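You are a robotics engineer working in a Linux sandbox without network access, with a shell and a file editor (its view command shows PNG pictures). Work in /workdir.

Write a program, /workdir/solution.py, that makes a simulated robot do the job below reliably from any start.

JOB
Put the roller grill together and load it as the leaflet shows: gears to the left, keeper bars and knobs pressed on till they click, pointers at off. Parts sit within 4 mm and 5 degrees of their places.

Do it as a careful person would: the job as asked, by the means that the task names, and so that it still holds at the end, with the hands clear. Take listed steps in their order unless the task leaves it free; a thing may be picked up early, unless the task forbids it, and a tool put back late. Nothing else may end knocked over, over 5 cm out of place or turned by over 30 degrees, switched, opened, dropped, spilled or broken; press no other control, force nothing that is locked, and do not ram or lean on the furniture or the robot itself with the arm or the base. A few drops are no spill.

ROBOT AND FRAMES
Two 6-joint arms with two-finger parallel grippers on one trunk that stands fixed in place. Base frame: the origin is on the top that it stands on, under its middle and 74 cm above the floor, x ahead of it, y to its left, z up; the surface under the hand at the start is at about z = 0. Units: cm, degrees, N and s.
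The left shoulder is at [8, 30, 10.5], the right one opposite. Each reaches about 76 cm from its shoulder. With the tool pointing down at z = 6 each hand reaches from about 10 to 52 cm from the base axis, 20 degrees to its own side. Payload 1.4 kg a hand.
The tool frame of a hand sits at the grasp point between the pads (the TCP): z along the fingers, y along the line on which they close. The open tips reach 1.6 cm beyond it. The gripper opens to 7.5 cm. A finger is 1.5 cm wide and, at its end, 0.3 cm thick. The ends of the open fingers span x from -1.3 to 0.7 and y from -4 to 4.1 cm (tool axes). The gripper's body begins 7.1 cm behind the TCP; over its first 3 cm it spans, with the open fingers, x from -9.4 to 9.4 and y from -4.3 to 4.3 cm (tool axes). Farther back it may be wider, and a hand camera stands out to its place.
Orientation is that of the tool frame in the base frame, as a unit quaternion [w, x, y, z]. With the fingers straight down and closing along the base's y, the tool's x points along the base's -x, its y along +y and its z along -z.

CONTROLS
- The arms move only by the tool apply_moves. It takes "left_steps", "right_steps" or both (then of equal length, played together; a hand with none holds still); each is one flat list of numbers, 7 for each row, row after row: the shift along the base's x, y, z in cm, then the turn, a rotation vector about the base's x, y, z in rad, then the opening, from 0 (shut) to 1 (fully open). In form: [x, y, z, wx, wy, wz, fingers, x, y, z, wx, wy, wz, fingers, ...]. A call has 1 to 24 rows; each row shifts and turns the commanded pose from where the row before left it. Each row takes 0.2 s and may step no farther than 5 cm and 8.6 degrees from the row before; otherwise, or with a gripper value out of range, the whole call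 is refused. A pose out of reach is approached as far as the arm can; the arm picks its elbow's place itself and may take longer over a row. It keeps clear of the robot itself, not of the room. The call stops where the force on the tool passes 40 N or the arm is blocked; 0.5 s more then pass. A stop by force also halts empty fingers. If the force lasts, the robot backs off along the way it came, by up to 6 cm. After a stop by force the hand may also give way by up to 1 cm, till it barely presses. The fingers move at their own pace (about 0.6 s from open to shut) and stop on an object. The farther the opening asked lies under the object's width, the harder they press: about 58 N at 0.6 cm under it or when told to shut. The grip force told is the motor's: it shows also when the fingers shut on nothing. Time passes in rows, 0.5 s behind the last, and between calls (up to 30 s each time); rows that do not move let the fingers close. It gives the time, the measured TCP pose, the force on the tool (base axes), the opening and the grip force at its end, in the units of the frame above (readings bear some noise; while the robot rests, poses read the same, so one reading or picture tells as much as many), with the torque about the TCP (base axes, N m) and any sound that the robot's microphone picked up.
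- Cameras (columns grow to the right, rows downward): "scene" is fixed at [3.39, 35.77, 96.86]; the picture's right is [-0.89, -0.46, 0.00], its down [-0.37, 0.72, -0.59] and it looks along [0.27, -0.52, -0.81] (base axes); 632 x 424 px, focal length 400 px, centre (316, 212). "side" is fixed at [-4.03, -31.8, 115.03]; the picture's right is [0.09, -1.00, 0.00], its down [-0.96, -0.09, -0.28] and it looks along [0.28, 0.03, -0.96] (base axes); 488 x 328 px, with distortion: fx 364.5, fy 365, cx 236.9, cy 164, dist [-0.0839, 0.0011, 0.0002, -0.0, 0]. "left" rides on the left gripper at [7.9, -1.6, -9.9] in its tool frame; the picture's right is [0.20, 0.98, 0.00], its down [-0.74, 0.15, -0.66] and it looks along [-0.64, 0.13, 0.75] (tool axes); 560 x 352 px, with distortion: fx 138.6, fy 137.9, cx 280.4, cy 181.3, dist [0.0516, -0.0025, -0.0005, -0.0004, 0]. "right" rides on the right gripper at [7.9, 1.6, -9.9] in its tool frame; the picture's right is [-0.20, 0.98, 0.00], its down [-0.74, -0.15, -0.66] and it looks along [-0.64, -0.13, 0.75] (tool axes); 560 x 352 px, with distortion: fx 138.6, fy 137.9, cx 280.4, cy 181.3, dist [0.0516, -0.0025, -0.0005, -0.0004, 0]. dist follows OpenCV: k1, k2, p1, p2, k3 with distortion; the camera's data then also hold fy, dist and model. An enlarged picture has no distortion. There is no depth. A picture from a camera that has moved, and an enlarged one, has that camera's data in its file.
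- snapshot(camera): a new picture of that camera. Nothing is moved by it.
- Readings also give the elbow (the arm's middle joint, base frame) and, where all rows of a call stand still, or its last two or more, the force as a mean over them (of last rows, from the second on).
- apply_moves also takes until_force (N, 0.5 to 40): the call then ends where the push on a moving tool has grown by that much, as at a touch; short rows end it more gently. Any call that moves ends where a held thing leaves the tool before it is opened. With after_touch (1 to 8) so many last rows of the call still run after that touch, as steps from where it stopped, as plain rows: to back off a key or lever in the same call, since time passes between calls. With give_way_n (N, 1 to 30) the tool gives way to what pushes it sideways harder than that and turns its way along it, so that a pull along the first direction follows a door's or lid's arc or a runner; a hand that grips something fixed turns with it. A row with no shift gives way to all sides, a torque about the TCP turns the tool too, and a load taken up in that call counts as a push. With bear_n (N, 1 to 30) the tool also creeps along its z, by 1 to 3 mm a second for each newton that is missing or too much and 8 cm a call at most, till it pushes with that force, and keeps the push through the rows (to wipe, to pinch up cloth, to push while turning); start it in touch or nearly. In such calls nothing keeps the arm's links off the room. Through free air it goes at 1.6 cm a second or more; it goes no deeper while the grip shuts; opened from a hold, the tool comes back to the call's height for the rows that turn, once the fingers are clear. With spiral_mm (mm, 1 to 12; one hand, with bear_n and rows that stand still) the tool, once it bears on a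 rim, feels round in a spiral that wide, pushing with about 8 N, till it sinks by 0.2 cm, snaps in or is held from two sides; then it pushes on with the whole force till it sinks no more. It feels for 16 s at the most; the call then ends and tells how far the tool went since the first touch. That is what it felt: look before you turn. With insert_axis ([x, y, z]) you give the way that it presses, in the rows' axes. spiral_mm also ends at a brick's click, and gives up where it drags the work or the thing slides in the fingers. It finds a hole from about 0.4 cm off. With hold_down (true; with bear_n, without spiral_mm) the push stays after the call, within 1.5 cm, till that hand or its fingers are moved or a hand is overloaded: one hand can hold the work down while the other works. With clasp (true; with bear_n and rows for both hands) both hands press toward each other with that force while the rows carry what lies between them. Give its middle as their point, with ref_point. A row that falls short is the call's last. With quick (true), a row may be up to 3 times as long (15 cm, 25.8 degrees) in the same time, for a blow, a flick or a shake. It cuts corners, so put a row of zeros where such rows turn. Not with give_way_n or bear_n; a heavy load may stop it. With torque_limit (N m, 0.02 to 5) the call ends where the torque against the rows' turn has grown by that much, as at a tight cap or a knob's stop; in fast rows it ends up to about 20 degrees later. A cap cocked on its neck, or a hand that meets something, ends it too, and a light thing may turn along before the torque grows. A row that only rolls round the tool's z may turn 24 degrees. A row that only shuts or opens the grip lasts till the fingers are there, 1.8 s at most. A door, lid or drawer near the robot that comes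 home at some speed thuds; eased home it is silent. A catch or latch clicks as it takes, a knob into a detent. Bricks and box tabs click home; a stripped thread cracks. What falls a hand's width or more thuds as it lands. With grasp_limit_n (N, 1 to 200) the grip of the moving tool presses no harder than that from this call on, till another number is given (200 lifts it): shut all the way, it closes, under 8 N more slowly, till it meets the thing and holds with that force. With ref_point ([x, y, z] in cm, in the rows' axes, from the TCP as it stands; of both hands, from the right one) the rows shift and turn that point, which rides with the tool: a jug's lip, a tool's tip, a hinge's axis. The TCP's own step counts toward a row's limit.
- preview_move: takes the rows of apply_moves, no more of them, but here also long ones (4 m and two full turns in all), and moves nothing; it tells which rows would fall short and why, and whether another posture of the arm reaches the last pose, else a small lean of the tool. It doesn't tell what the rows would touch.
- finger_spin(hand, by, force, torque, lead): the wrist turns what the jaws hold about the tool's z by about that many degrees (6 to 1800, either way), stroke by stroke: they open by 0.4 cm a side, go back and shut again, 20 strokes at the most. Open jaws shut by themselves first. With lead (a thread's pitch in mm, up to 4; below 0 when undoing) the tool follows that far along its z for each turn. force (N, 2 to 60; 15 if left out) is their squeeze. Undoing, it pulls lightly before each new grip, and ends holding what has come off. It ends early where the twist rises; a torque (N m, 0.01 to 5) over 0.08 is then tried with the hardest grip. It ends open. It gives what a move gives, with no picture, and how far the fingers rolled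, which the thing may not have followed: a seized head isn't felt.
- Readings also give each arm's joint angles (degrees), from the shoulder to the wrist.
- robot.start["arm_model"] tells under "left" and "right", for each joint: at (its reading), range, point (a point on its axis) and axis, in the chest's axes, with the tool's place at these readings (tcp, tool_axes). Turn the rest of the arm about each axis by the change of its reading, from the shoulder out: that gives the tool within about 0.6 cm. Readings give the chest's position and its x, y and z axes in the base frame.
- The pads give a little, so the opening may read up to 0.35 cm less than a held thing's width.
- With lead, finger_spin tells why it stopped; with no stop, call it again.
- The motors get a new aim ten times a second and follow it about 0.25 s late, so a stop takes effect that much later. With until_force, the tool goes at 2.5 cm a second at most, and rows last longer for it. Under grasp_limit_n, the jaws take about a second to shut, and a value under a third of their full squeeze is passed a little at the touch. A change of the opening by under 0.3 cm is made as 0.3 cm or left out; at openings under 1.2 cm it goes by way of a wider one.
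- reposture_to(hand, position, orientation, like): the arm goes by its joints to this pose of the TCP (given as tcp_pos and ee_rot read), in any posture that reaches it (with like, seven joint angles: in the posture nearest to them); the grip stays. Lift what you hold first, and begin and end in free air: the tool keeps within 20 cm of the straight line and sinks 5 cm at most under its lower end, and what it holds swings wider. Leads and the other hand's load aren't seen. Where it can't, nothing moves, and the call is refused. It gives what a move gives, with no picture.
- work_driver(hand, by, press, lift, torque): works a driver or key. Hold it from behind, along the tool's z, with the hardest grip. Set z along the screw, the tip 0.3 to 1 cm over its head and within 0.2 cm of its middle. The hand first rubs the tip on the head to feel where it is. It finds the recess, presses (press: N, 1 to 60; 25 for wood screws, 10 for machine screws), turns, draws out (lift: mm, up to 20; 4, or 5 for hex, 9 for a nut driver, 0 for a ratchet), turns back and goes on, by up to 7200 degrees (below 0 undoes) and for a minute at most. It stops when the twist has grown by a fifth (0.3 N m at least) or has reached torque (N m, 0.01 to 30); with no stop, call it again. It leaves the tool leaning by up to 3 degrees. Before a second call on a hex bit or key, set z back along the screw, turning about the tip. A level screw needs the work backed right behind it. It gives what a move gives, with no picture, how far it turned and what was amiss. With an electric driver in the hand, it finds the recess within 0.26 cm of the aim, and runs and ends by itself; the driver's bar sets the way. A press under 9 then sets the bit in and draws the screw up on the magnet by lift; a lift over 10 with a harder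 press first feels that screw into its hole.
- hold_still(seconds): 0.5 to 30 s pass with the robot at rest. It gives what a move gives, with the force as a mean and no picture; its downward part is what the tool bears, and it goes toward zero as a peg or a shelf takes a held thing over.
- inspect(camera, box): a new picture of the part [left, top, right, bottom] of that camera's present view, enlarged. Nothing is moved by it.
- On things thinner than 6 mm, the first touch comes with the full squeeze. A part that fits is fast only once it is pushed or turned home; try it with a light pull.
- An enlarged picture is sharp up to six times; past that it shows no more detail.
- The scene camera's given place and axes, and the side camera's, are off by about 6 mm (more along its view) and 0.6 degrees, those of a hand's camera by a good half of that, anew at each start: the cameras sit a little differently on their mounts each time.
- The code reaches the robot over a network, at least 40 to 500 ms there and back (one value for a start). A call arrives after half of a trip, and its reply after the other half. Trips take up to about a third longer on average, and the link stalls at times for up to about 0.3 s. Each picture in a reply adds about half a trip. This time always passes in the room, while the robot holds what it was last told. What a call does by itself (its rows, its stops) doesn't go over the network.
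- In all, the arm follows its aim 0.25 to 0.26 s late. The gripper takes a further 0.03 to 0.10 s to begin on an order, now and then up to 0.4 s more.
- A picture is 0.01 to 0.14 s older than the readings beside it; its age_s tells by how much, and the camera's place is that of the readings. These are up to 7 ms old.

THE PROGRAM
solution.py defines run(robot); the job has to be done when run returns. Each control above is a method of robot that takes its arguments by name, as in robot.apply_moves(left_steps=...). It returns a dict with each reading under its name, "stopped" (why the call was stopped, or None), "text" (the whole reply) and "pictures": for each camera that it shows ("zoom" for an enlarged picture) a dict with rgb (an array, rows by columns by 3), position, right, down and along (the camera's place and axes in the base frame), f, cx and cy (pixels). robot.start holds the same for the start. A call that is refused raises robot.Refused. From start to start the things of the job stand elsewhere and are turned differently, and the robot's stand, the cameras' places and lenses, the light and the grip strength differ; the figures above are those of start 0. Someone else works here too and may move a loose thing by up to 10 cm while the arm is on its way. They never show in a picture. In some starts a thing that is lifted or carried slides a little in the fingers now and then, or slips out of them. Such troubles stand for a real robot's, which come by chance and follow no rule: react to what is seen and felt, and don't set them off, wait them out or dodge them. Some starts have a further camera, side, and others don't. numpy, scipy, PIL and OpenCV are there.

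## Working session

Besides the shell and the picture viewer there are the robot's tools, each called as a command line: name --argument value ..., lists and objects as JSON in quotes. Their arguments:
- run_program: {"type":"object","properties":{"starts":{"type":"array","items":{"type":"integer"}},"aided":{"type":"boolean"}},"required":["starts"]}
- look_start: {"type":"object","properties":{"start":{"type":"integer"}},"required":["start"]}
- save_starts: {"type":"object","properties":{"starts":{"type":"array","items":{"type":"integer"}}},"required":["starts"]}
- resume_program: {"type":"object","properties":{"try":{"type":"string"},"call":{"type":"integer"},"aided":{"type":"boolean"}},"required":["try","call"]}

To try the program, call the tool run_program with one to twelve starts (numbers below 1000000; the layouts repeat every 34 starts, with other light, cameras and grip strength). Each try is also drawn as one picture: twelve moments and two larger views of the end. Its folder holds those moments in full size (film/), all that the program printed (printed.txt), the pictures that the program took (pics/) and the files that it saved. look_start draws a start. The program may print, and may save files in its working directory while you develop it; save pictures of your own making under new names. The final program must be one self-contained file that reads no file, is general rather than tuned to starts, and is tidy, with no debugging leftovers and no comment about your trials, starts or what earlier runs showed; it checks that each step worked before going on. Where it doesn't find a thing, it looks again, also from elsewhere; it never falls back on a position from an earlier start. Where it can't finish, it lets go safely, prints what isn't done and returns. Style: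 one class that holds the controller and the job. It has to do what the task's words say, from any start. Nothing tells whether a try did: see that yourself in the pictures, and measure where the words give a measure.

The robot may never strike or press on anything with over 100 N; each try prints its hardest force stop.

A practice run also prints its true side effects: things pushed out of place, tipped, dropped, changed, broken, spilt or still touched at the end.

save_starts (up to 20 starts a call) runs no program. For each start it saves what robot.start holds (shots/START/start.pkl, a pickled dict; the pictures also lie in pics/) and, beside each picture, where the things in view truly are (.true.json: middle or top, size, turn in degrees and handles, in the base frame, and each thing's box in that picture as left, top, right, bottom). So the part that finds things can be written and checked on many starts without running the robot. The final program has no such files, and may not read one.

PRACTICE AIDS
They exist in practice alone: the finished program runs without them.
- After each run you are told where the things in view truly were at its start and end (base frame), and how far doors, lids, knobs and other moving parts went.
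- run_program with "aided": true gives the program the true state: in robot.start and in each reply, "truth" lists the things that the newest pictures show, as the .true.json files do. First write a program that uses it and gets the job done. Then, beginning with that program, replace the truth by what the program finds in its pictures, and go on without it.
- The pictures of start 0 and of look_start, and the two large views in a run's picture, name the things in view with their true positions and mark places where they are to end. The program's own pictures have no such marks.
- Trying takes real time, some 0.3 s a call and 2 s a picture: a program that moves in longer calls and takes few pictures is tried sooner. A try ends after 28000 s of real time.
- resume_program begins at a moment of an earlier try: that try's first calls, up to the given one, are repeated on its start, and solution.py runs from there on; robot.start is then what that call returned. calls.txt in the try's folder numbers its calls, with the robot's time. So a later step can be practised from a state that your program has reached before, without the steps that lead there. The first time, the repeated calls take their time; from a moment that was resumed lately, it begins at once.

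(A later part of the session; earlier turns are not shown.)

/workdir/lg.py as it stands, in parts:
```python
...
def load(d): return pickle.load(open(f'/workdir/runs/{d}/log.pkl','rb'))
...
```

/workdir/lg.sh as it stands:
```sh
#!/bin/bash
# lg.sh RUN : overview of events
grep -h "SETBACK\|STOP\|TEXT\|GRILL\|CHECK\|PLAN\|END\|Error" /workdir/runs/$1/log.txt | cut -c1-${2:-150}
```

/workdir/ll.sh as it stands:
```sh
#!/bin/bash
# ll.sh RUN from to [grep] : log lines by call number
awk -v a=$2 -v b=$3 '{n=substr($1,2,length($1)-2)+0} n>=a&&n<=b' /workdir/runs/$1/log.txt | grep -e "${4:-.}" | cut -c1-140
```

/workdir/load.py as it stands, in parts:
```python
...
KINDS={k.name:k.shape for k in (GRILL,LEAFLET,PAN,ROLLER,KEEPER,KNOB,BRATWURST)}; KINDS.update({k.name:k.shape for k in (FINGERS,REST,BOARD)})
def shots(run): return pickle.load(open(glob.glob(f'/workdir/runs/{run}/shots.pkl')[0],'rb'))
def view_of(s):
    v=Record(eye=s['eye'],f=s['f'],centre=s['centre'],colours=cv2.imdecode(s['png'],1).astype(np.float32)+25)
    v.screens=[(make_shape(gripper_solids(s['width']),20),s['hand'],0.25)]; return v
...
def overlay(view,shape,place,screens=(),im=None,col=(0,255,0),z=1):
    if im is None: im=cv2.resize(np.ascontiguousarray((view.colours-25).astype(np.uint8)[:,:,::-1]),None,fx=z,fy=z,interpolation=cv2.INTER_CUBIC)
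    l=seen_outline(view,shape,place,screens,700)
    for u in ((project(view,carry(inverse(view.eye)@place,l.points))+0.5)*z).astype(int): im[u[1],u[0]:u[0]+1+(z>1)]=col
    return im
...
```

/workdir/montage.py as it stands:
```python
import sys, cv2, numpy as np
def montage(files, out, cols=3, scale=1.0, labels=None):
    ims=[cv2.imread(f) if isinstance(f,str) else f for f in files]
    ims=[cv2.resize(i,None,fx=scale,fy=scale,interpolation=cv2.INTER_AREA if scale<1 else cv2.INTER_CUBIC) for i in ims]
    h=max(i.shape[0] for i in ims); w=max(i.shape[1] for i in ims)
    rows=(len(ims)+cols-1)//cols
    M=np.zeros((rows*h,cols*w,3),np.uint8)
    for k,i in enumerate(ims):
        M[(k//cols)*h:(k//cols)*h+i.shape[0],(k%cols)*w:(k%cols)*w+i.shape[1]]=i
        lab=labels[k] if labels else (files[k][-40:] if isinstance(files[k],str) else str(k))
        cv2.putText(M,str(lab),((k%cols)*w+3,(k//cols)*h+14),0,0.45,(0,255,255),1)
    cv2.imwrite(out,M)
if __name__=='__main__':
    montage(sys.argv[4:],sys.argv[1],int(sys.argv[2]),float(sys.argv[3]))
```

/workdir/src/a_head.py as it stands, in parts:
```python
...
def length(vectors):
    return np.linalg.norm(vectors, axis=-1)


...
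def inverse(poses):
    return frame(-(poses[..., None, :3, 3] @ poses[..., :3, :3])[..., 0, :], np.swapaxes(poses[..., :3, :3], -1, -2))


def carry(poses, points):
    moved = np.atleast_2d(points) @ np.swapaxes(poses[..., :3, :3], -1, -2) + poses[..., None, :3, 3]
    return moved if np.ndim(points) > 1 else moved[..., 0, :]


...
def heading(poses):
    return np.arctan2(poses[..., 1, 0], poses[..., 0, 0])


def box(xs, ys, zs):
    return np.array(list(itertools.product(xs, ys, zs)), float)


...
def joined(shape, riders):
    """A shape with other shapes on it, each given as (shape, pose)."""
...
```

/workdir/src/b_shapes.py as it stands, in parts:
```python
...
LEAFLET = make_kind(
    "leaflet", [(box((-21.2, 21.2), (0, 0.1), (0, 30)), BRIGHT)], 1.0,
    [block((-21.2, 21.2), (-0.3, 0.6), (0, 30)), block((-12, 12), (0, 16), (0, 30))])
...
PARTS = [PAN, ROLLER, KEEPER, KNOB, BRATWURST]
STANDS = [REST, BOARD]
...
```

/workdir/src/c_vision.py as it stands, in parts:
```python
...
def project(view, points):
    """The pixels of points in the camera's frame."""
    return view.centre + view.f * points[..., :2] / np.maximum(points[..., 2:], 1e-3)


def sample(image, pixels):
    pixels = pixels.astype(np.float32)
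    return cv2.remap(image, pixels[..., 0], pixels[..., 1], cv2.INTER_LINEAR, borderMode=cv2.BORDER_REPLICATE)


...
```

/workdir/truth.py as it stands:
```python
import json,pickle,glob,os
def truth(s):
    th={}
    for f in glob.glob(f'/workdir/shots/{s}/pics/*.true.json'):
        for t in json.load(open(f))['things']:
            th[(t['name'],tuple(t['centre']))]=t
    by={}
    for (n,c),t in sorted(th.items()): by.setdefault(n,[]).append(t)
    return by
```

```bash
cd /workdir && python - <<'E'
import pstats
p=pstats.Stats('runs/028_start176/prof.out')
r=sorted(((v[3],v[2],v[0],k[2]) for k,v in p.stats.items() if 'solution' in k[0] or v[2]>5),reverse=True)
print('; '.join(f'{n[:22]} {c:.0f}/{t:.0f} x{k}' for c,t,k,n in r if c>12))
E
./lg.sh 028_start179 140 | sed -n '/roller/,$p' | tail -42 | cut -c1-130 | head -30
```

```text
work 2689/0 x1; assemble 2686/0 x1; attempt 2659/0 x47; attempt 2659/0 x47; search 1731/0 x1; search 1731/0 x1; survey 1731/0 x16; survey 1731/1 x16; best_fit 1018/0 x1584; best_fit 1017/4 x1584; fit 1003/65 x8428; fit_on_table 952/0 x1369; g 888/0 x778; install 885/0 x14; bring 885/0 x14; <built-in method selec 879/879 x5096; propose 680/363 x144; send 641/0 x517; drive 567/0 x464; find_edges 540/67 x34141; mount 506/0 x15; mount 506/0 x15; travel 362/0 x85; steer 316/0 x162; steer 316/0 x162; guide 261/0 x64; seen_outline 241/5 x16762; <GaussianBlur> 229/229 x40219; approach 197/0 x14; look_from_above 196/0 x32; <method 'reduce' of 'n 194/194 x3848187; line_up 188/0 x18; hidden 178/92 x132420; hover 165/0 x37; look_near 164/0 x20; <genexpr> 155/0 x170; length 144/8 x836501; outline 140/35 x26682; in_sight 139/9 x16919; picture 135/0 x176; allowed 135/0 x85; allowed 135/0 x85; norm 135/45 x836501; edges 129/56 x5934; picture 129/0 x176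; pick 118/0 x14; sight_seat 110/0 x76; sight_seat 110/0 x76; slide 109/0 x82; <genexpr> 91/44 x136564; sight_loose 89/0 x36; sight_loose 89/0 x36; park 85/0 x73; <method 'sum' of 'nump 81/8 x2077218; clearance 65/7 x346; <genexpr> 63/0 x168; calibrate 58/0 x1; calibrate 58/0 x1; carry 52/41 x398045; twist 52/20 x40111; press 49/0 x5; unit 48/14 x333651; sample 48/2 x102580; lift 46/0 x29; stations 45/0 x139; plan 44/0 x22; plan 44/0 x22; <remap> 43/43 x102580; bear 42/0 x21; bear 42/0 x21; <built-in method scipy 40/40 x432; inverse 40/13 x241804; let_go 36/0 x14; sight_grill 35/0 x90; <built-in method built 33/33 x4167370; set_fingers 31/0 x32; set_fingers 31/0 x32; distance 31/16 x16727; pose 30/1 x43560; untwist 29/1 x41467; frame 29/12 x296828; turn 28/13 x55271; solve 27/13 x204863; _wrapfunc 27/6 x1207241; seat_stations 24/0 x59; sight_load 23/0 x90; _mean 22/5 x44219; isclose 21/11 x46955; <genexpr> 20/0 x170; routes 20/0 x170; cross 19/6 x35788; edge_maps 18/1 x144; confirm 16/0 x14; check_seat 16/0 x14; check_seat 16/0 x14; angle 16/11 x1042448; __getitem__ 15/12 x84093; <genexpr> 15/15 x88716; find_leaflet 12/0 x1
[599] TEXT right hand would fall short: row 17 (row 17: the arm would meet the other arm; short by 0.8 cm and 1.0 degrees; no clea
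[600] TEXT right hand would fall short: row 17 (row 17: the arm would meet the other arm; short by 0.8 cm and 1.0 degrees; no clea
[601] TEXT right hand would fall short: row 17 (row 17: the arm would meet the other arm; short by 0.6 cm and 0.0 degrees; no clea
[602] TEXT right hand would fall short: row 17 (row 17: the arm would meet the other arm; short by 0.8 cm and 1.0 degrees; no clea
[603] TEXT right hand would fall short: row 17 (row 17: the arm would meet the other arm; short by 0.8 cm and 1.0 degrees; no clea
[604] TEXT right hand would fall short: row 17 (row 17: the arm would meet the other arm; short by 0.6 cm and 0.0 degrees; no clea
[605] TEXT right hand would fall short: row 17 (row 17: the arm would meet the other arm; short by 1.2 cm and 1.0 degrees; no clea
[606] TEXT right hand would fall short: row 17 (row 17: the arm would meet the other arm; short by 1.3 cm and 1.0 degrees; no clea
[607] TEXT right hand would fall short: row 17 (row 17: the arm would meet the other arm; short by 1.3 cm and 1.0 degrees; no clea
[608] TEXT right hand would fall short: row 17 (row 17: the arm would meet the other arm; short by 0.8 cm and 1.0 degrees; no clea
[609] TEXT right hand would fall short: row 17 (row 17: the arm would meet the other arm; short by 0.7 cm and 1.0 degrees; no clea
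[610] TEXT right hand would fall short: row 17 (row 17: the arm would meet the other arm; short by 0.7 cm and 1.0 degrees; no clea
[611] TEXT right hand would fall short: row 17 (row 17: the arm would meet the other arm; short by 0.8 cm and 1.0 degrees; no clea
[612] TEXT right hand would fall short: row 17 (row 17: the arm would meet the other arm; short by 0.8 cm and 1.0 degrees; no clea
[613] TEXT right hand would fall short: row 17 (row 17: the arm would meet the other arm; short by 0.6 cm and 1.0 degrees; no clea
[614] TEXT right hand would fall short: row 17 (row 17: the arm would meet the other arm; short by 1.1 cm and 1.0 degrees; no clea
[615] TEXT right hand would fall short: row 17 (row 17: the arm would meet the other arm; short by 1.1 cm and 1.0 degrees; no clea
[616] TEXT right hand would fall short: row 17 (row 17: the arm would meet the other arm; short by 1.4 cm and 1.0 degrees; no clea
[616] SETBACK in bring : there is no free way for the right arm @ approach hover travel
[621] GRILL moved [-0.14 0.29 0 0 0 -0]
[659] PLAN roller right 4.55 [14.4 29.2 2.8 -99]
[663] TEXT right hand would fall short: row 17 (row 17: the arm would meet the other arm; short by 0.8 cm and 1.0 degrees; no clea
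[664] TEXT right hand would fall short: row 17 (row 17: the arm would meet the other arm; short by 0.6 cm and 1.0 degrees; no clea
[665] TEXT right hand would fall short: row 17 (row 17: the arm would meet the other arm; short by 0.7 cm and 1.0 degrees; no clea
[666] TEXT right hand would fall short: row 17 (row 17: the arm would meet the other arm; short by 0.8 cm and 1.0 degrees; no clea
[667] TEXT right hand would fall short: row 17 (row 17: the arm would meet the other arm; short by 0.7 cm and 1.0 degrees; no clea
[668] TEXT right hand would fall short: row 17 (row 17: the arm would meet the other arm; short by 0.7 cm and 1.0 degrees; no clea
[669] TEXT right hand would fall short: row 17 (row 17: the arm would meet the other arm; short by 1.2 cm and 1.0 degrees; no clea
[670] TEXT right hand would fall short: row 17 (row 17: the arm would meet the other arm; short by 1.2 cm and 1.0 degrees; no clea
[671] TEXT right hand would fall short: row 17 (row 17: the arm would meet the other arm; short by 1.8 cm and 1.0 degrees; no clea
```

```bash
cd /workdir && for s in 170 171 172 173 174 175 176 177 178 179 180; do echo -n "$s: "; awk '/PLAN/{exit} /survey v/{print}' runs/028_start$s/log.txt | sed 's/.*missing//; s/[][, ]//g' | tr '\n' ' '; echo; done; grep -m1 FOUND runs/028_start172/log.txt | cut -c1-700; grep "PLAN keeper\|SETBACK" runs/028_start172/log.txt | cut -c1-110 | tail -14
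```

```text
170: 0502411 0502210 0502210 0502210 0101210 0100210 0100210 0100110 0100110 0100110 0100110 0100110 0100110 0100110 0100110 0100010 0100010 0100010 
171: 1502311 1502110 1502110 1502110 0302010 1100100 0100000 0100000 0100000 0100000 0100000 0000000 
172: 0512411 0512110 0512110 0512110 0412010 0310010 0310010 0310010 0310010 0010010 0010010 0010100 0010000 0010000 0010000 0010000 0010000 0010000 
173: 0512411 0512110 0512110 0412110 0312110 0110100 0100100 0100000 0100000 0000000 
174: 1502311 1502010 1502010 1502010 1402010 1200010 0200010 0200010 0200010 0100010 0000010 
175: 0512411 0512010 0512010 0512010 0512010 0211000 0211000 0211000 0211000 0211000 0111000 0110000 0100000 0100000 0100000 0000000 
176: 1512410 1512010 1512010 1512010 1312010 1310010 0300010 0300010 0300010 0300010 0200000 0100000 0100000 0100000 0100000 0000000 
177: 1502310 1502110 1502110 1502111 1102111 1000111 1000110 1000010 1000010 1000010 1000010 1000010 0000010 
178: 1502410 1502110 1502100 1502100 1502100 1300100 0300100 0300000 0300000 0100000 0000000 
179: 1512311 1512210 1512210 1512210 1512210 1410210 1410110 0410010 0410010 0410010 0310000 0310000 0310000 0310000 0310000 0310000 0010000 0010000 
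180: 1502311 1502010 1502010 1502010 1302010 1201000 0201000 0201000 0201000 0201000 0201000 0100000 0100000 0100000 0100000 0100000 0000000 
[139] FOUND brat[65.2 -28.4 1 103]0.85 keep[32.5 -40 0.6 90]0.85 brat[52.2 -48.5 1 38]0.84 brat[52.9 -24.9 1.1 175]0.84 brat[51.6 -38.8 1.1 175]0.84 knob[62.7 39.2 0.9 -161]0.84 knob[54.4 41.9 1 -89]0.84 roll[44.7 34 2.6 -90]0.83 drip[27 -28.1 0.8 -90]0.83 roll[25.6 33.7 2.6 -90]0.82 roll[40 34 2.7 -90]0.80 roll[35.1 33.9 2.7 -90]0.80 roll[29.9 33.7 2.4 -92]0.76 saus[51.9 -32.2 -0.2 175]0.86 roll[35 34 0.2 90]0.82
[427] PLAN keeper bar right 1.75 [32.5 -40 0.6 90]
[475] SETBACK in bring : it can't be found @ approach plan plan
[532] SETBACK in look_from_above : there is no free way for the left arm @ travel
[549] SETBACK in look_from_above : there is no free way for the right arm @ travel
[578] SETBACK in bring : it can't be found @ approach plan plan
[635] SETBACK in look_from_above : there is no free way for the left arm @ travel
[649] SETBACK in look_from_above : there is no free way for the right arm @ travel
[667] SETBACK in look_from_above : there is no free way for the left arm @ travel
[679] SETBACK in bring : it can't be found @ approach plan plan
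[770] SETBACK in bring : it can't be found @ approach plan plan
[856] SETBACK in bring : it can't be found @ approach plan plan
[941] SETBACK in bring : it can't be found @ approach plan plan
[1005] SETBACK in look_from_above : there is no free way for the right arm @ travel
[1033] SETBACK in bring : it can't be found @ approach plan plan
```

```bash
cd /workdir && cat > ms.py <<'E'
# ms.py cols zoom run:idx ... (idx = n-th survey view)
exec(open('/workdir/load.py').read())
z=float(sys.argv[2]); ims=[]; labs=[]
for a in sys.argv[3:]:
    r,k=a.split(':'); S=[s for s in shots(r) if s['tag']=='survey']
    for i in map(int,k.split(',')):
        s=S[i]; v=view_of(s); im=cv2.resize(np.ascontiguousarray((v.colours-25).astype(np.uint8)[:,:,::-1]),None,fx=z,fy=z,interpolation=cv2.INTER_AREA)
        for f in s['fits']:
            if f['score']>0.7: overlay(v,KINDS[f['name']],f['pose'],[],im,(0,255,0) if f['share']>0.75 else (0,0,255),z)
        P=(project(v,carry(inverse(v.eye),s['spot']+box((-22,22),(-22,22),[0])[[0,1,3,2]]))*z).astype(np.int32); cv2.polylines(im,[P],True,(255,255,0))
        ims.append(im); labs.append(f"{r[-3:]}:{i} f{s['f']:.0f} h{s['eye'][2,3]:.0f}")
montage(ims,'/workdir/m.png',int(sys.argv[1]),1,labs)
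E
python ms.py 3 1 028_start172:0,4,5 028_start176:0,4,5 028_start171:0,4,1
```

```text
(no output)
```

View /workdir/m.png

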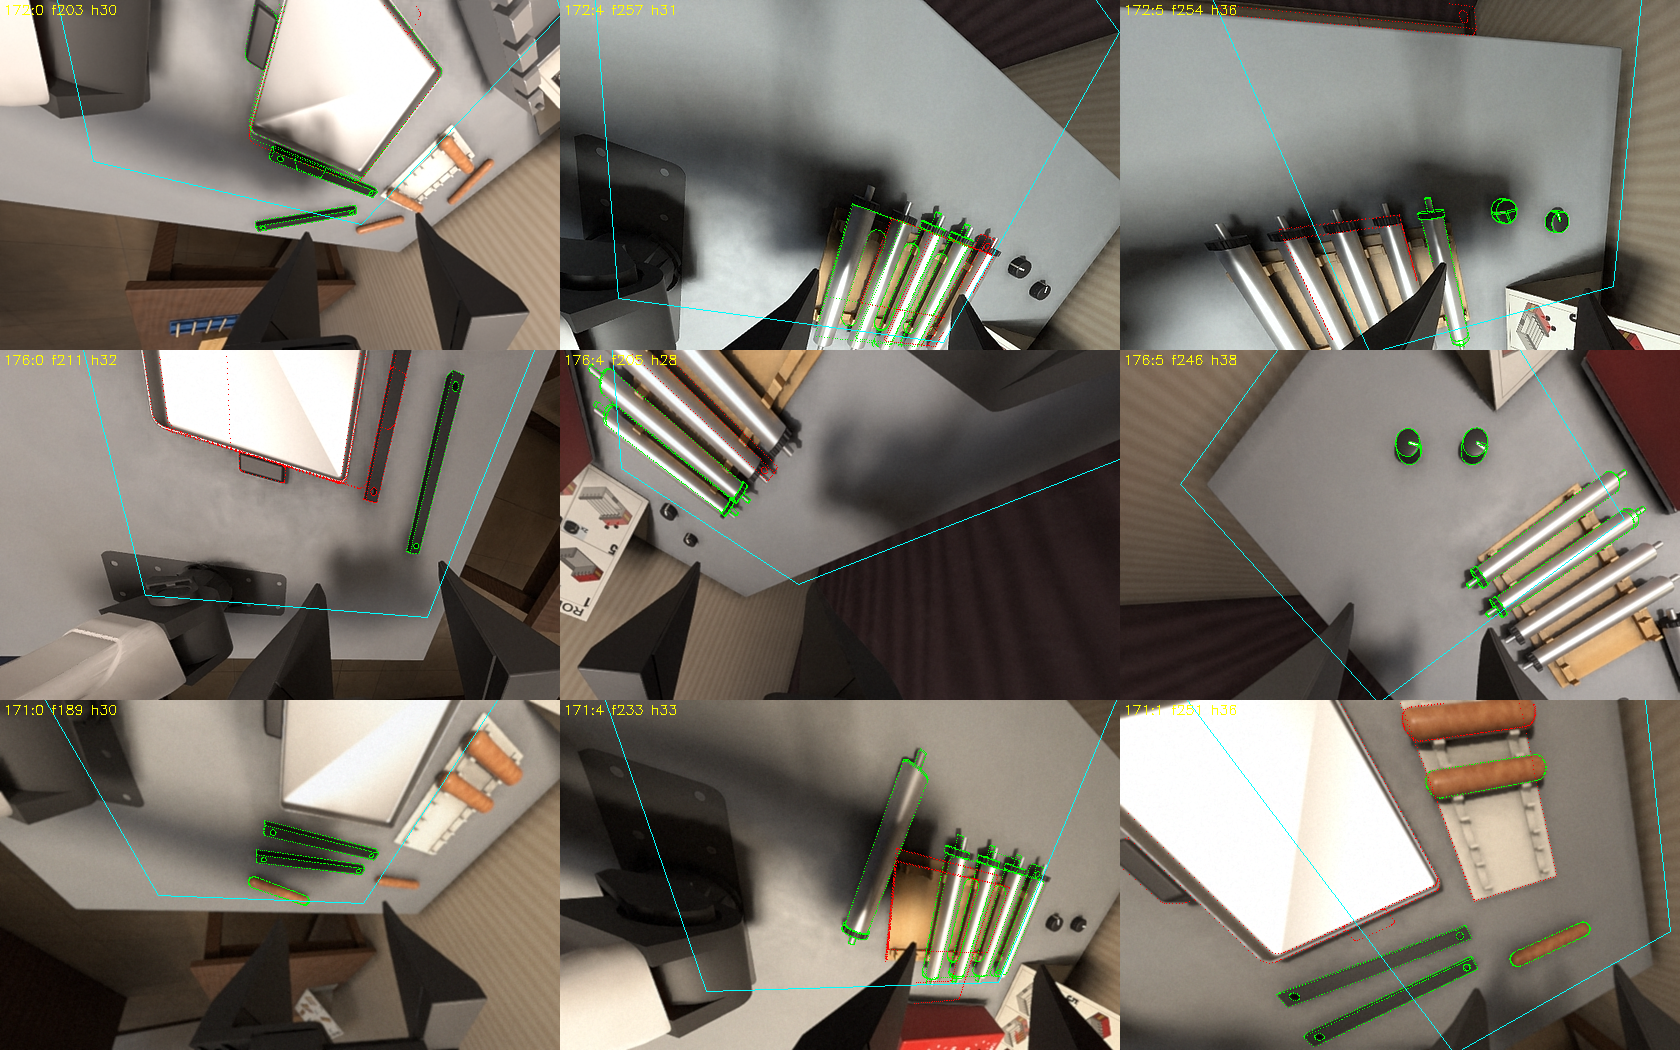

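```bash
cd /workdir && cat > t21.py <<'E'
exec(open('load.py').read())
from truth import truth
N={'drip pan':'drip pan','roller':'steel roller','keeper bar':'keeper bar','knob':'dial knob','bratwurst':'bratwurst','roller rest':'roller rest','sausage board':'sausage board'}
KK={k.name:k for k in PARTS+STANDS}; R={n:([],[]) for n in N}
for st in range(170,181):
    tr=truth(st%34); S=shots(f'028_start{st}'); first=[i for i,s in enumerate(S) if s['tag']=='survey'][0]
    for s in itertools.takewhile(lambda s:s['tag']=='survey',S[first:]):
        v=view_of(s); tab=np.median(v.colours.reshape(-1,3),0)
        for f in s['fits']:
            n=f['name']
            if f['share']<(0.75 if n in list(N)[:5] else 0.45) or N[n] not in tr: continue
            k=KK[n]; ok=any(length(np.array(t['centre'][:2])-f['pose'][:2,3])<2 and (n=='knob' or abs(np.sin((np.radians(t['yaw'])-heading(f['pose']))*len(k.flips)/2))<0.1) for t in tr[N[n]])
            P=k.balls[:,:3] if hasattr(k,'balls') else np.zeros((1,3))
            c=np.median(sample(v.colours,project(v,carry(inverse(v.eye)@f['pose'],P))[None])[0],0)
            R[n][not ok].append((f['score'],np.log(c[0]/c[2]),np.log(c.mean()/tab.mean()),st))
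for n,(a,b) in R.items():
    a,b=np.array(a).reshape(-1,4),np.array(b).reshape(-1,4); q=lambda x,p:np.percentile(x,p).round(2) if len(x) else ''
    print(n,len(a),'T',q(a[:,0],[5,25,50,95]),'rb',q(a[:,1],[0,50,100]),'br',q(a[:,2],[0,50,100]),'| F',len(b),(b[:,0]>KK[n].sure).sum(),q(b[:,0],[50,90,100]),'rb',q(b[:,1],[0,50,90,100]),'br',q(b[:,2],[0,10,50,100]))
E
python t21.py; grep leafle runs/028_start172/log.txt; python -c "
import pickle;print(pickle.load(open('leaf.pkl','rb'))[2])"; grep -h -A1 GRILL runs/028_start172/log.txt | head -3
```

```text
drip pan 42 T [0.76 0.81 0.83 0.86] rb [-0.07  0.03  0.13] br [-0.09  0.48  0.82] | F 78 16 [0.69 0.75 0.8 ] rb [-0.08  0.07  0.3   0.76] br [-0.9  -0.09  0.42  0.82]
roller 226 T [0.68 0.73 0.76 0.81] rb [-0.02  0.06  0.58] br [-0.67  0.39  1.31] | F 86 35 [0.68 0.71 0.79] rb [-0.03  0.1   0.37  0.61] br [-1.66 -0.54  0.18  1.31]
keeper bar 84 T [0.73 0.8  0.83 0.85] rb [-0.07  0.09  0.2 ] br [-1.39 -0.7   0.2 ] | F 59 5 [0.68 0.73 0.79] rb [-0.06  0.28  0.44  0.5 ] br [-1.32 -0.64 -0.16  0.76]
knob 138 T [0.67 0.71 0.78 0.83] rb [-0.01  0.08  0.27] br [-1.23 -0.63  0.04] | F 8 0 [0.67 0.7  0.71] rb [-0.05  0.03  0.57  0.61] br [-0.81 -0.73 -0.38  0.08]
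bratwurst 313 T [0.8  0.83 0.84 0.86] rb [0.45 0.67 0.88] br [-0.6  -0.01  0.27] | F 59 17 [0.71 0.76 0.85] rb [0.22 0.52 0.68 0.74] br [-1.26 -0.87 -0.16  0.74]
roller rest 22 T [0.71 0.73 0.77 0.84] rb [-0.    0.18  0.52] br [-1.06 -0.08  0.72] | F 9 2 [0.68 0.75 0.77] rb [-0.02  0.11  0.27  0.38] br [-0.22 -0.09  0.26  0.52]
sausage board 7 T [0.73 0.79 0.81 0.83] rb [-0.04 -0.02 -0.01] br [-0.37  0.31  0.56] | F 8 3 [0.7  0.81 0.86] rb [-0.07  0.1   0.42  0.78] br [-0.88 -0.79  0.33  0.7 ]
[64]  v17 leafle 0.86/0.69 [-5.35 0.21 0.61 -0.3 2.3 -3.5]
(52.3, 5.1, -92.5)
[59] GRILL [37.5 -0 -0 -95]
[64]  v17 leafle 0.86/0.69 [-5.35 0.21 0.61 -0.3 2.3 -3.5]
--
```

```bash
cd /workdir && cat > t22.py <<'E'
exec(open('load.py').read())
LEAF=pickle.load(open('leaf.pkl','rb')); ims=[];labs=[]
for st in range(170,181):
    S=shots(f'028_start{st}')
    s=[s for s in S if any(f['name']=='leaflet' for f in s['fits'])][-1]; f=s['fits'][-1]; p=f['pose']
    lab=f"{st} {f['score']:.2f}/{f['share']:.2f} {(np.r_[p[:2,3],np.degrees(heading(p))]-LEAF[st%34]).round(1)} z{p[2,3]:.1f}"; print(lab)
    if st in(172,171,175,179): ims.append(overlay(view_of(s),LEAFLET.shape,p,col=(255,0,0))); labs.append(lab)
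montage(ims,'m.png',2,1,labs)
E
python t22.py
```

```text
170 0.86/0.59 [ 0.7  0.9 -0.7] z0.5
171 0.86/0.62 [-0.5  1.  -1.6] z0.5
172 0.86/0.69 [ 0.2  4.2 -1.7] z0.4
173 0.86/0.57 [ 0.7 -0.9  1.2] z0.6
174 0.86/0.55 [ 0.1  0.1 -0.6] z0.5
175 0.86/0.55 [ 0.2 -0.7  0.8] z0.6
176 0.86/0.51 [ 1.1 -1.6 -0.7] z0.4
177 0.82/0.56 [ 1.7 -0.2 -0.1] z0.1
178 0.86/0.71 [ 1.6 -0.1  0.4] z0.2
179 0.86/0.74 [-1.  -0.6 -0.6] z0.5
180 0.86/0.55 [-1.2 -2.8 -0.2] z0.4
```

View /workdir/m.png

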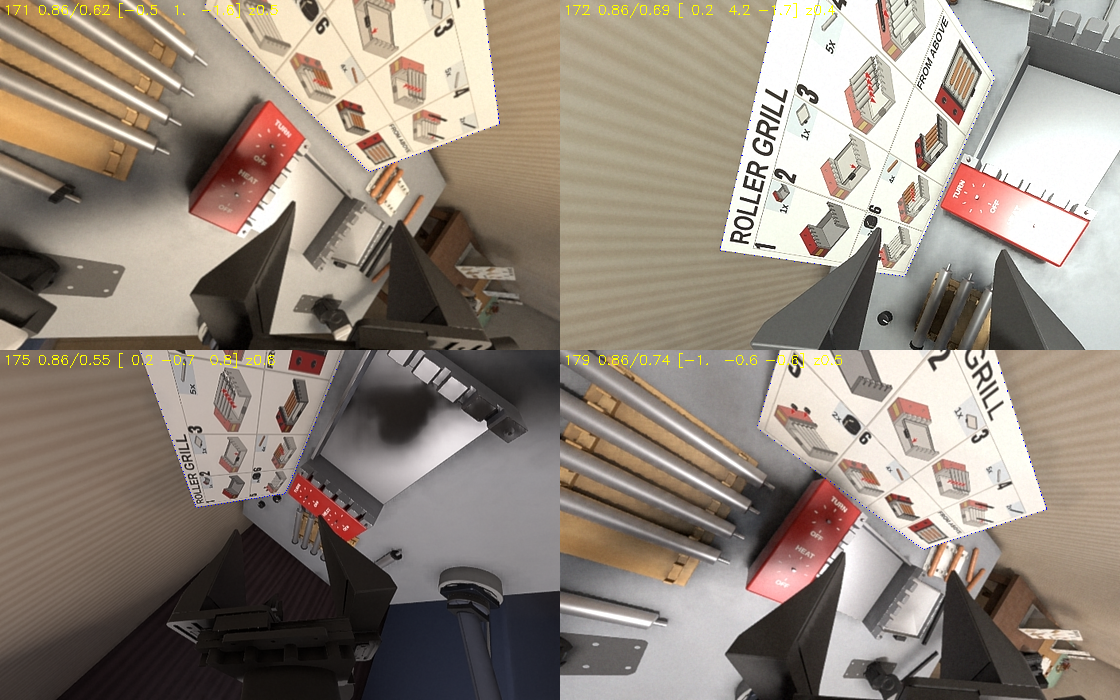

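```bash
cd /workdir && for p in 171:704 171:774 178:544 178:582 173:263 175:219 177:255 177:674 175:636 178:892; do s=${p%:*}; n=${p#*:}; echo -n "$p "; ./ll.sh 028_start$s $n $n ' v' | sed 's/^\[[0-9]*\]//' | cut -c1-62 | tr '\n' ';'; echo; done; cat > sv2.py <<'E'
# sv2.py cols zoom run:id ...
exec(open('/workdir/load.py').read())
import functools
shots=functools.cache(shots); z=float(sys.argv[2]); ims=[]; labs=[]
for a in sys.argv[3:]:
  r,k=a.split(':'); S=shots('*'+r if '_' in r else sorted(glob.glob(f'/workdir/runs/*_start{r}'))[-1].split('/')[-1])
  for i in k.split(','):
    s=S[int(i)] if i[0]!='c' else [s for s in S if s['call']==int(i[1:])][0]
    v=view_of(s); im=cv2.resize(np.ascontiguousarray((v.colours-25).astype(np.uint8)[:,:,::-1]),None,fx=z,fy=z,interpolation=cv2.INTER_CUBIC if z>=1 else cv2.INTER_AREA); lab=f'{r}:{i}'
    for f in {f['name']:f for f in s['fits']}.values():
        sh=KINDS[f['name']]
        if f['name']=='grill': sh=joined(sh,[(KINDS[n],seat) for n,_,seat in s['things'] if seat is not None and n!='drip pan'])
        overlay(v,sh,f['pose'],[(KINDS[n],p,g) for n,p,g in f['screens'] if n],im,(0,255,0) if f['name']=='grill' else (255,255,0),z); lab+=f" {f['name'][:4]} {f['score']:.2f}"
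    ims.append(im); labs.append(lab)
montage(ims,'/workdir/m.png',int(sys.argv[1]),1,labs)
E
python sv2.py 3 1 171:c704 178:c544,c582,c892 173:c263 175:c219,c636 177:c255,c674
```

```text
171:704   v161 bratwu 0.62/0.65 [0.08 0.04 0.13 0 -0.8 -0];  v161 grill 0.65/0.60 [-0.01 -0.16 -0 -0.1 0 0.4];
171:774   v173 bratwu 0.65/0.64 [-0.12 0.07 -0.16 0.1 1.8 -0.1];  v173 grill 0.65/0.58 [-0.11 -0.11 -0.01 -0.1 0.1 0.7];
178:544   v121 knob 0.73/0.59 [-0.09 -0.06 -0.07 -0.6 0.6 -0.2];  v121 grill 0.64/0.53 [0.25 0.61 -0.06 -0.2 -0.2 0.5];
178:582   v129 grill 0.64/0.51 [0.02 -0.14 -0.06 -0.2 -0.5 -0];
173:263   v63 roller 0.83/0.19 [0.25 -0.03 0.06 0 0.2 0.1];  v63 roller 0.82/0.18 [0.39 -0.06 0.13 0 0.9 0.3];
175:219   v54 roller 0.80/0.19 [0.33 -0.09 0.35 0.1 -2.4 -0.6];  v54 roller 0.81/0.20 [0.36 -0.11 0.44 -0 -2.3 -0.6];
177:255   v57 roller 0.73/0.05 [0.16 0 -0.06 0 -0.3 -0];  v57 roller 0.79/0.06 [0.66 -0.04 -0.53 -0.2 -3.1 -0.7];
177:674   v139 roller 0.83/0.19 [0.18 -0.02 -0.05 -0 0.5 0.1];  v139 roller 0.84/0.19 [0.17 -0.03 0 -0 1.1 0.2];
175:636   v138 knob 0.56/0.73 [-0.23 0.07 -0.28 0.2 0.4 -0];  v138 knob 0.56/0.79 [-1.19 0.71 0.16 -0.9 -1.1 0.1];
178:892   v198 bratwu 0.55/0.63 [-0.01 0.02 -0.02 -0 -0.7 -0.2];  v198 bratwu 0.55/0.63 [-0.02 0.02 -0.03 -0 -0.7 -0.3];
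```

View /workdir/m.png

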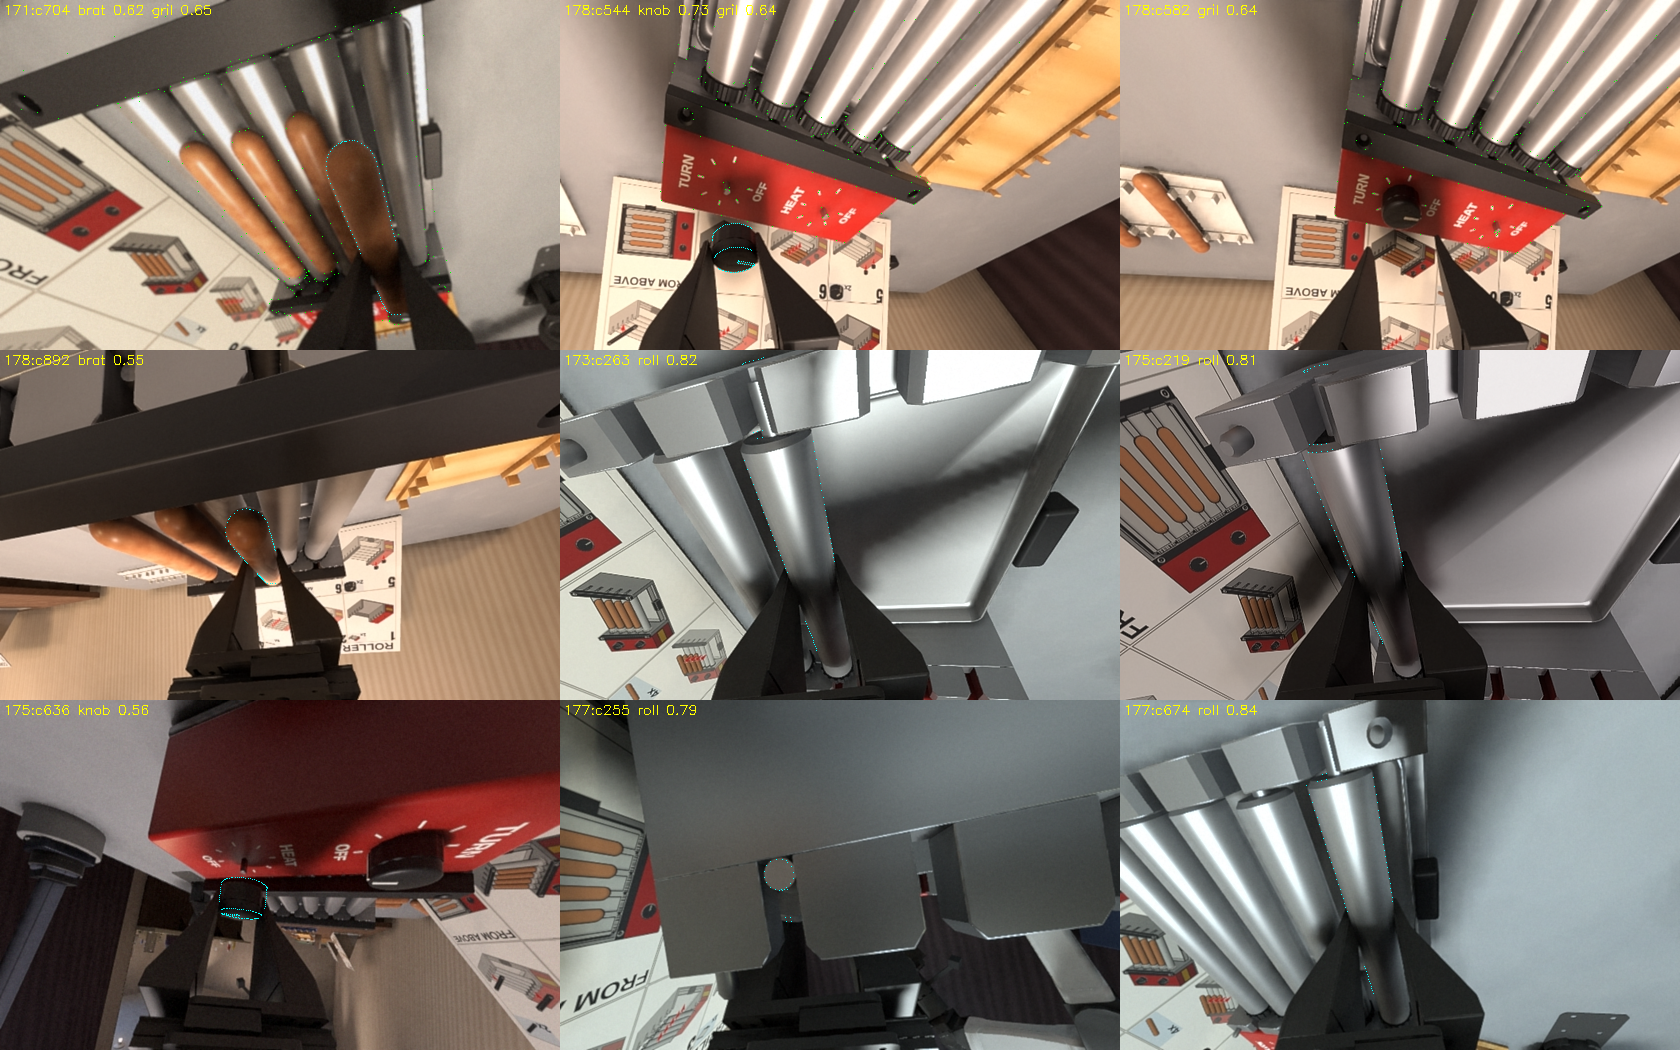

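```bash
cd /workdir && ./ll.sh 028_start180 318 331 | cut -c1-100; echo; ./ll.sh 028_start177 492 500 | cut -c1-100; echo; ./ll.sh 028_start174 503 520 | grep -v ' v[0-9]' | cut -c1-100;  echo; ./ll.sh 028_start175 606 665 | grep -v ' v[0-9]' | cut -c1-90
```

```text
[320]   steer 4/0.09 [-0 0.02 0.05 0.9 0.1 0.1] z 12.89 F [0 -2 -2]
[321]  v74 roller 0.68/0.58 [-0.05 0.19 -0.38 0.1 0.4 0.6]
[321]  v74 grill 0.76/0.35 [0.02 0.13 -0 0.1 -0.1 0.2]
[321]  seat [-0.06 0.09 3.81 0 0.6 0.6]
[323]   steer 2/0.13 [0.04 0.07 -0.13 0.2 1.9 -0.3] z 12.04 F [-2 2 -1]
[325]   steer 2/0.13 [-0.18 0.06 0.04 0.4 0.6 0.2] z 11.41 F [0 -2 -1]
[327]   steer 2/0.13 [-0.01 -0.01 0.27 -0.2 0.6 0] z 10.89 F [-2 -1 2]
[329]   steer 2/0.13 [0.03 0.03 -0.82 -0.7 0.2 0.6] z 9.03 F [-1 -1 1]
[329]   steer 0/0.15 [0.02 0.05 -0.06 -0.7 0.2 0.6] z 9.03 F [-1 -1 1]
[330]  v75 roller 0.69/0.54 [0.04 -0.28 0.69 -0 3 1.1]
[330]  v75 grill 0.72/0.31 [0.07 -0.11 -0.12 -0.1 0 -0.2]
[330]  seat [-0.01 -0.16 0.75 -0 3.3 1.5]
[330] SETBACK in mount : the roller doesn't go into its place @ mount

[493]   steer 2/0.13 [-0.24 -0.15 -0.05 -0.4 0.4 0.2] z 10.51 F [1 -3 -0]
[495]   steer 2/0.13 [0 -0.15 -0.06 -1 0.8 -0.1] z 9.74 F [-2 0 0]
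[497]   steer 2/0.13 [-0.14 -0.21 -0.25 -0.5 0.3 -0] z 8.75 F [-1 -1 0]
[499]   steer 2/0.15 [-0.09 -0.17 0.43 -0.5 0.2 -0] z 8.64 F [-4 1 7]
[500]  v104 roller 0.75/0.36 [-0.13 -0.09 0.31 0 1.6 1.2]
[500]  v104 grill 0.66/0.26 [0.05 -0.02 0.05 0 0 -0.1]
[500]  seat [-0.27 -0.21 0.69 -0 1.9 0.9]
[500] SETBACK in mount : the roller doesn't go into its place @ mount

[503]  seat [0.36 -0.2 5.91 4 -3 0.1]
[504]   steer 1/0.25 [0.04 -0.14 -0.08 0.2 0.2 -0.2] z 14.36 F [-0 1 -0]
[505]  seat [0.01 -0.02 2.51 -1.3 0.5 -0.4]
[506]   steer 1/0.13 [-0 -0.09 0.01 -0.5 -0 0.4] z 13.86 F [4 -3 2]
[509]   steer 3/0.09 [0.01 -0.04 -0.04 -0.6 0.4 -0.1] z 13.31 F [-2 2 -0]
[510]  seat [-0.06 -0.03 1.39 -0.1 0.4 -0.3]
[511]   steer 1/0.13 [0.01 0.04 0.1 -0.8 0.6 -0.1] z 12.72 F [-3 2 3]
[513]   steer 2/0.15 [-0.06 -0 0.76 1.1 -0.2 0.1] z 12.67 F [-2 2 8]
[514]   bear 8 True z 12.57 F [0 -1 14]
[515]   bear 13 True z 12.45 F [1 -1 17]
[516]   bear 18 True z 12.16 F [0 -2 23]
[517]   bear 23 True z 11.84 F [0 -0 28]
[518]   bear 27 True z 11.55 F [-1 -0 31]
[519]   bear 0 True z 12.70 F [2 -1 5]
[519] SETBACK in mount : the knob didn't click @ mount press

[607]   steer 4/0.09 [-0.05 -0.06 -0 -0.7 0.5 0] z 13.52 F [0 -1 -1]
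[608]  seat [-0.21 0.05 1.57 0.2 1.8 -0]
[609]   steer 1/0.09 [-0 0 -0.07 -0.2 0.4 0] z 13.37 F [3 -2 1]
[610]  seat [0.01 0.04 1.42 0.1 1 -0.1]
[612]   steer 2/0.13 [0.04 -0.04 0.17 -0.1 -0.3 0.1] z 12.81 F [-2 0 4]
[614]   steer 2/0.15 [-0.02 -0.02 0.75 -1.1 -0.6 0.5] z 12.66 F [-3 4 9]
[615]   bear 8 True z 12.60 F [-2 1 10]
[616]   bear 13 True z 12.59 F [0 1 16]
[617]   bear 18 True z 12.47 F [-2 1 21]
[618]   bear 23 True z 11.93 F [-1 1 24]
[619]   bear 27 True z 11.76 F [-1 1 29]
[620]   bear 0 True z 12.80 F [0 0 3]
[620] SETBACK in mount : the knob didn't click @ mount press
[627] GRILL moved [-0.28 0.2 -0.1 0.2 0.8 0.1]
[627] MOUNT
[633]  seat [-0.78 -0.03 6.34 6.8 0.6 0.6]
[635]   steer 2/0.25 [-0.02 0.09 0.04 0.2 -0.6 0.3] z 14.21 F [-2 -1 1]
[636] SETBACK in mount : the knob doesn't lie in the fingers as it should @ mount sight_se
[643] GRILL moved [-0.33 0.31 0.04 0.3 0.6 0.6]
[643] MOUNT
[649]  seat [-0.51 -0.41 6.35 5.8 -2.2 0.5]
[650]   steer 1/0.25 [0.15 -0.07 0.12 0.3 -0.5 -0.7] z 14.31 F [-3 1 -2]
[651]  seat [-0.05 0.04 2.24 0 -0.4 -0.6]
[655]   steer 4/0.09 [-0.07 -0.12 -0.28 -0.7 -0 -0.3] z 13.28 F [2 -1 -0]
[656]  seat [0.03 0.06 1.44 0.4 1.4 -0.2]
[658]   steer 2/0.13 [-0.12 0.19 0.11 0.4 -0.6 0.4] z 12.66 F [-0 1 2]
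[660]   steer 2/0.15 [-0.02 0.14 0.24 0 -0.1 0.6] z 12.07 F [4 -1 2]
[661]   bear 8 True z 11.66 F [-2 2 9]
[662]   bear 13 True z 11.58 F [-2 0 16]
[663] TEXT heard: snap
[663]   bear 18 True z 11.37 F [1 -0 21]
[664]   bear 0 True z 11.69 F [-2 -0 -0]
[665]  seat [-0.17 0.1 -0.15 2.2 4.7 0.7]
```

```bash
cd /workdir && for s in 170 171 173 174 175 176 177 178 180; do echo -n "$s "; grep "CHECK knob" runs/028_start$s/log.txt | sed 's/CHECK knob//' | tr '\n' ' '; echo; done; ./ll.sh 028_start175 664 670 | cut -c1-90; python sv2.py 3 1 175:c610,c656,c665,c668 174:c510 176:c571,c572,c573 2>&1 | tail -1; ./ll.sh 028_start176 566 581 | grep -v ' v[0-9]' | cut -c1-90
```

```text
170 [579]  [0.06 0.02 -0.11 -0.4 0.9 0.5] [618]  [-0 0.02 -0.07 -0.2 0.2 0.1] 
171 [510]  [-0.01 0 -0.1 -0.3 -0.1 -0.4] [579]  [0.03 0 -0.05 -0.2 0.1 -0.4] 
173 [553]  [0.04 0.04 -0.06 0.1 0.2 0.5] [596]  [0.05 0.05 -0.08 -0.3 0.4 -0.3] 
174 [551]  [0.04 -0.03 -0.06 -0.1 -0 -1] [609]  [-0.03 -0.07 -0.07 -0.2 0.1 1.5] 
175 [576]  [0.04 0.02 -0.03 -0.2 0.1 1.2] [669]  [-0.01 0 -0 -0 -0.3 -0.8] 
176 [542]  [0.05 0.02 -0.12 -0.4 0.3 0.9] [617]  [0.04 0.02 -0.11 -0.4 0.7 1] 
177 [823]  [0.04 -0.03 -0.04 -0.1 -0.2 0.5] [1044]  [0.01 -0 -0.03 -0.1 -0 0.2] 
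178 [582]  [0 0 0 0 0 0] [585]  [0 0 0 0 0 0] [588]  [0.11 -0.03 0.01 0.1 0 5.4] [592]  [-0.02 0.01 0 0.1 -0.2 4.4] [698]  [0.05 0.02 -0.06 -0.1 -0.1 -2.6] [763]  [0 0 0 0 0 0] [767]  [-0.01 0.02 -0.05 -0.1 -0.2 4] [771]  [-0.01 0.02 -0.05 -0.1 -0.2 4] [776]  [0.01 -0.05 -0.02 0 -0.1 3.5] 
180 [735]  [0.01 -0.05 -0.03 -0.2 0.6 -3.6] [795]  [-0.02 -0.02 -0.02 -0 -0 0.2] 
[664]   bear 0 True z 11.69 F [-2 -0 -0]
[665]  v143 knob 0.60/0.51 [-0.05 0.04 -0.11 2.6 4.4 -0]
[665]  v143 grill 0.73/0.67 [-0.13 0.09 -0.13 -0.2 0.1 0.1]
[665]  seat [-0.17 0.1 -0.15 2.2 4.7 0.7]
[666]   fingers 4.10 -> 4.06 0.00
[667]   fingers 4.10 -> 4.06 0.10
[669]  v144 grill 0.73/0.83 [-0.07 0.24 0.01 -0.2 -0.6 0.5]
[669]  v144 knob 0.66/0.80 [-0.01 0 -0 -0 -0.3 -0.8]
[669] CHECK knob [-0.01 0 -0 -0 -0.3 -0.8]
[669] PLAN bratwurst right 1.86 [52 -36.6 2 1]
IndexError: list index out of range
[569]   steer 4/0.09 [0 0.01 -0.05 0.2 -0.1 -0] z 13.51 F [2 -2 0]
[570]  seat [0.01 0.03 1.42 -0.8 0.9 0.2]
[572]   steer 2/0.13 [-0.16 -0.28 0.08 -0.4 0.4 -0.1] z 12.88 F [-2 2 6]
[574]   steer 2/0.15 [-0.14 -0.21 0.78 -0.3 0.5 -0] z 12.87 F [-6 5 9]
[575]   bear 8 True z 12.72 F [0 -0 13]
[576]   bear 13 True z 12.67 F [-0 1 18]
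[577]   bear 18 True z 12.37 F [1 0 22]
[578]   bear 23 True z 12.02 F [0 0 28]
[579]   bear 27 True z 11.94 F [-1 1 32]
[580]   bear 0 True z 12.90 F [1 0 4]
[580] SETBACK in mount : the knob didn't click @ mount press
```

```bash
cd /workdir && python sv2.py 3 1 175:c610,c665,c669 174:c510,c609 176:c570 177:c884,c962,c997 2>&1 | tail -1;  ./ll.sh 028_start177 878 1010 | grep -B3 'bear 8 ' | cut -c1-90
```

```text
IndexError: list index out of range
[881]  seat [0.07 -0.06 1.54 -0.5 0.4 0]
[883]   steer 2/0.13 [-0.21 -0.39 -0.08 -0.7 0.4 0] z 13.20 F [0 -1 3]
[885]   steer 2/0.15 [-0.15 -0.43 0.69 -0.7 0.6 -0.1] z 13.19 F [-7 3 12]
[886]   bear 8 True z 13.18 F [-1 -0 14]
--
[960]  seat [-0.02 -0.11 1.51 -0.6 -0.1 0]
[962]   steer 2/0.13 [-0.09 -0.29 0.06 -0.4 0.2 -0] z 12.98 F [0 0 6]
[964]   steer 2/0.15 [-0.06 -0.32 0.8 -0.4 0.3 -0.1] z 12.97 F [-3 4 12]
[965]   bear 8 True z 12.97 F [-1 1 13]
--
[995]  seat [0 0 1.45 -0.8 -0.3 -0.1]
[997]   steer 2/0.13 [-0.09 -0.27 0.03 -0.6 0.2 -0.1] z 12.95 F [-0 0 5]
[999]   steer 2/0.15 [-0.08 -0.22 0.79 -0.5 0.2 0.1] z 12.98 F [-4 3 12]
[1000]   bear 8 True z 12.94 F [-1 1 12]
```

```bash
cd /workdir && python sv2.py 3 1 175:c610,c665,c669 174:c510,c609 176:c570 177:c881,c960,c995 2>&1 | tail -1
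```

```text
(no output)
```

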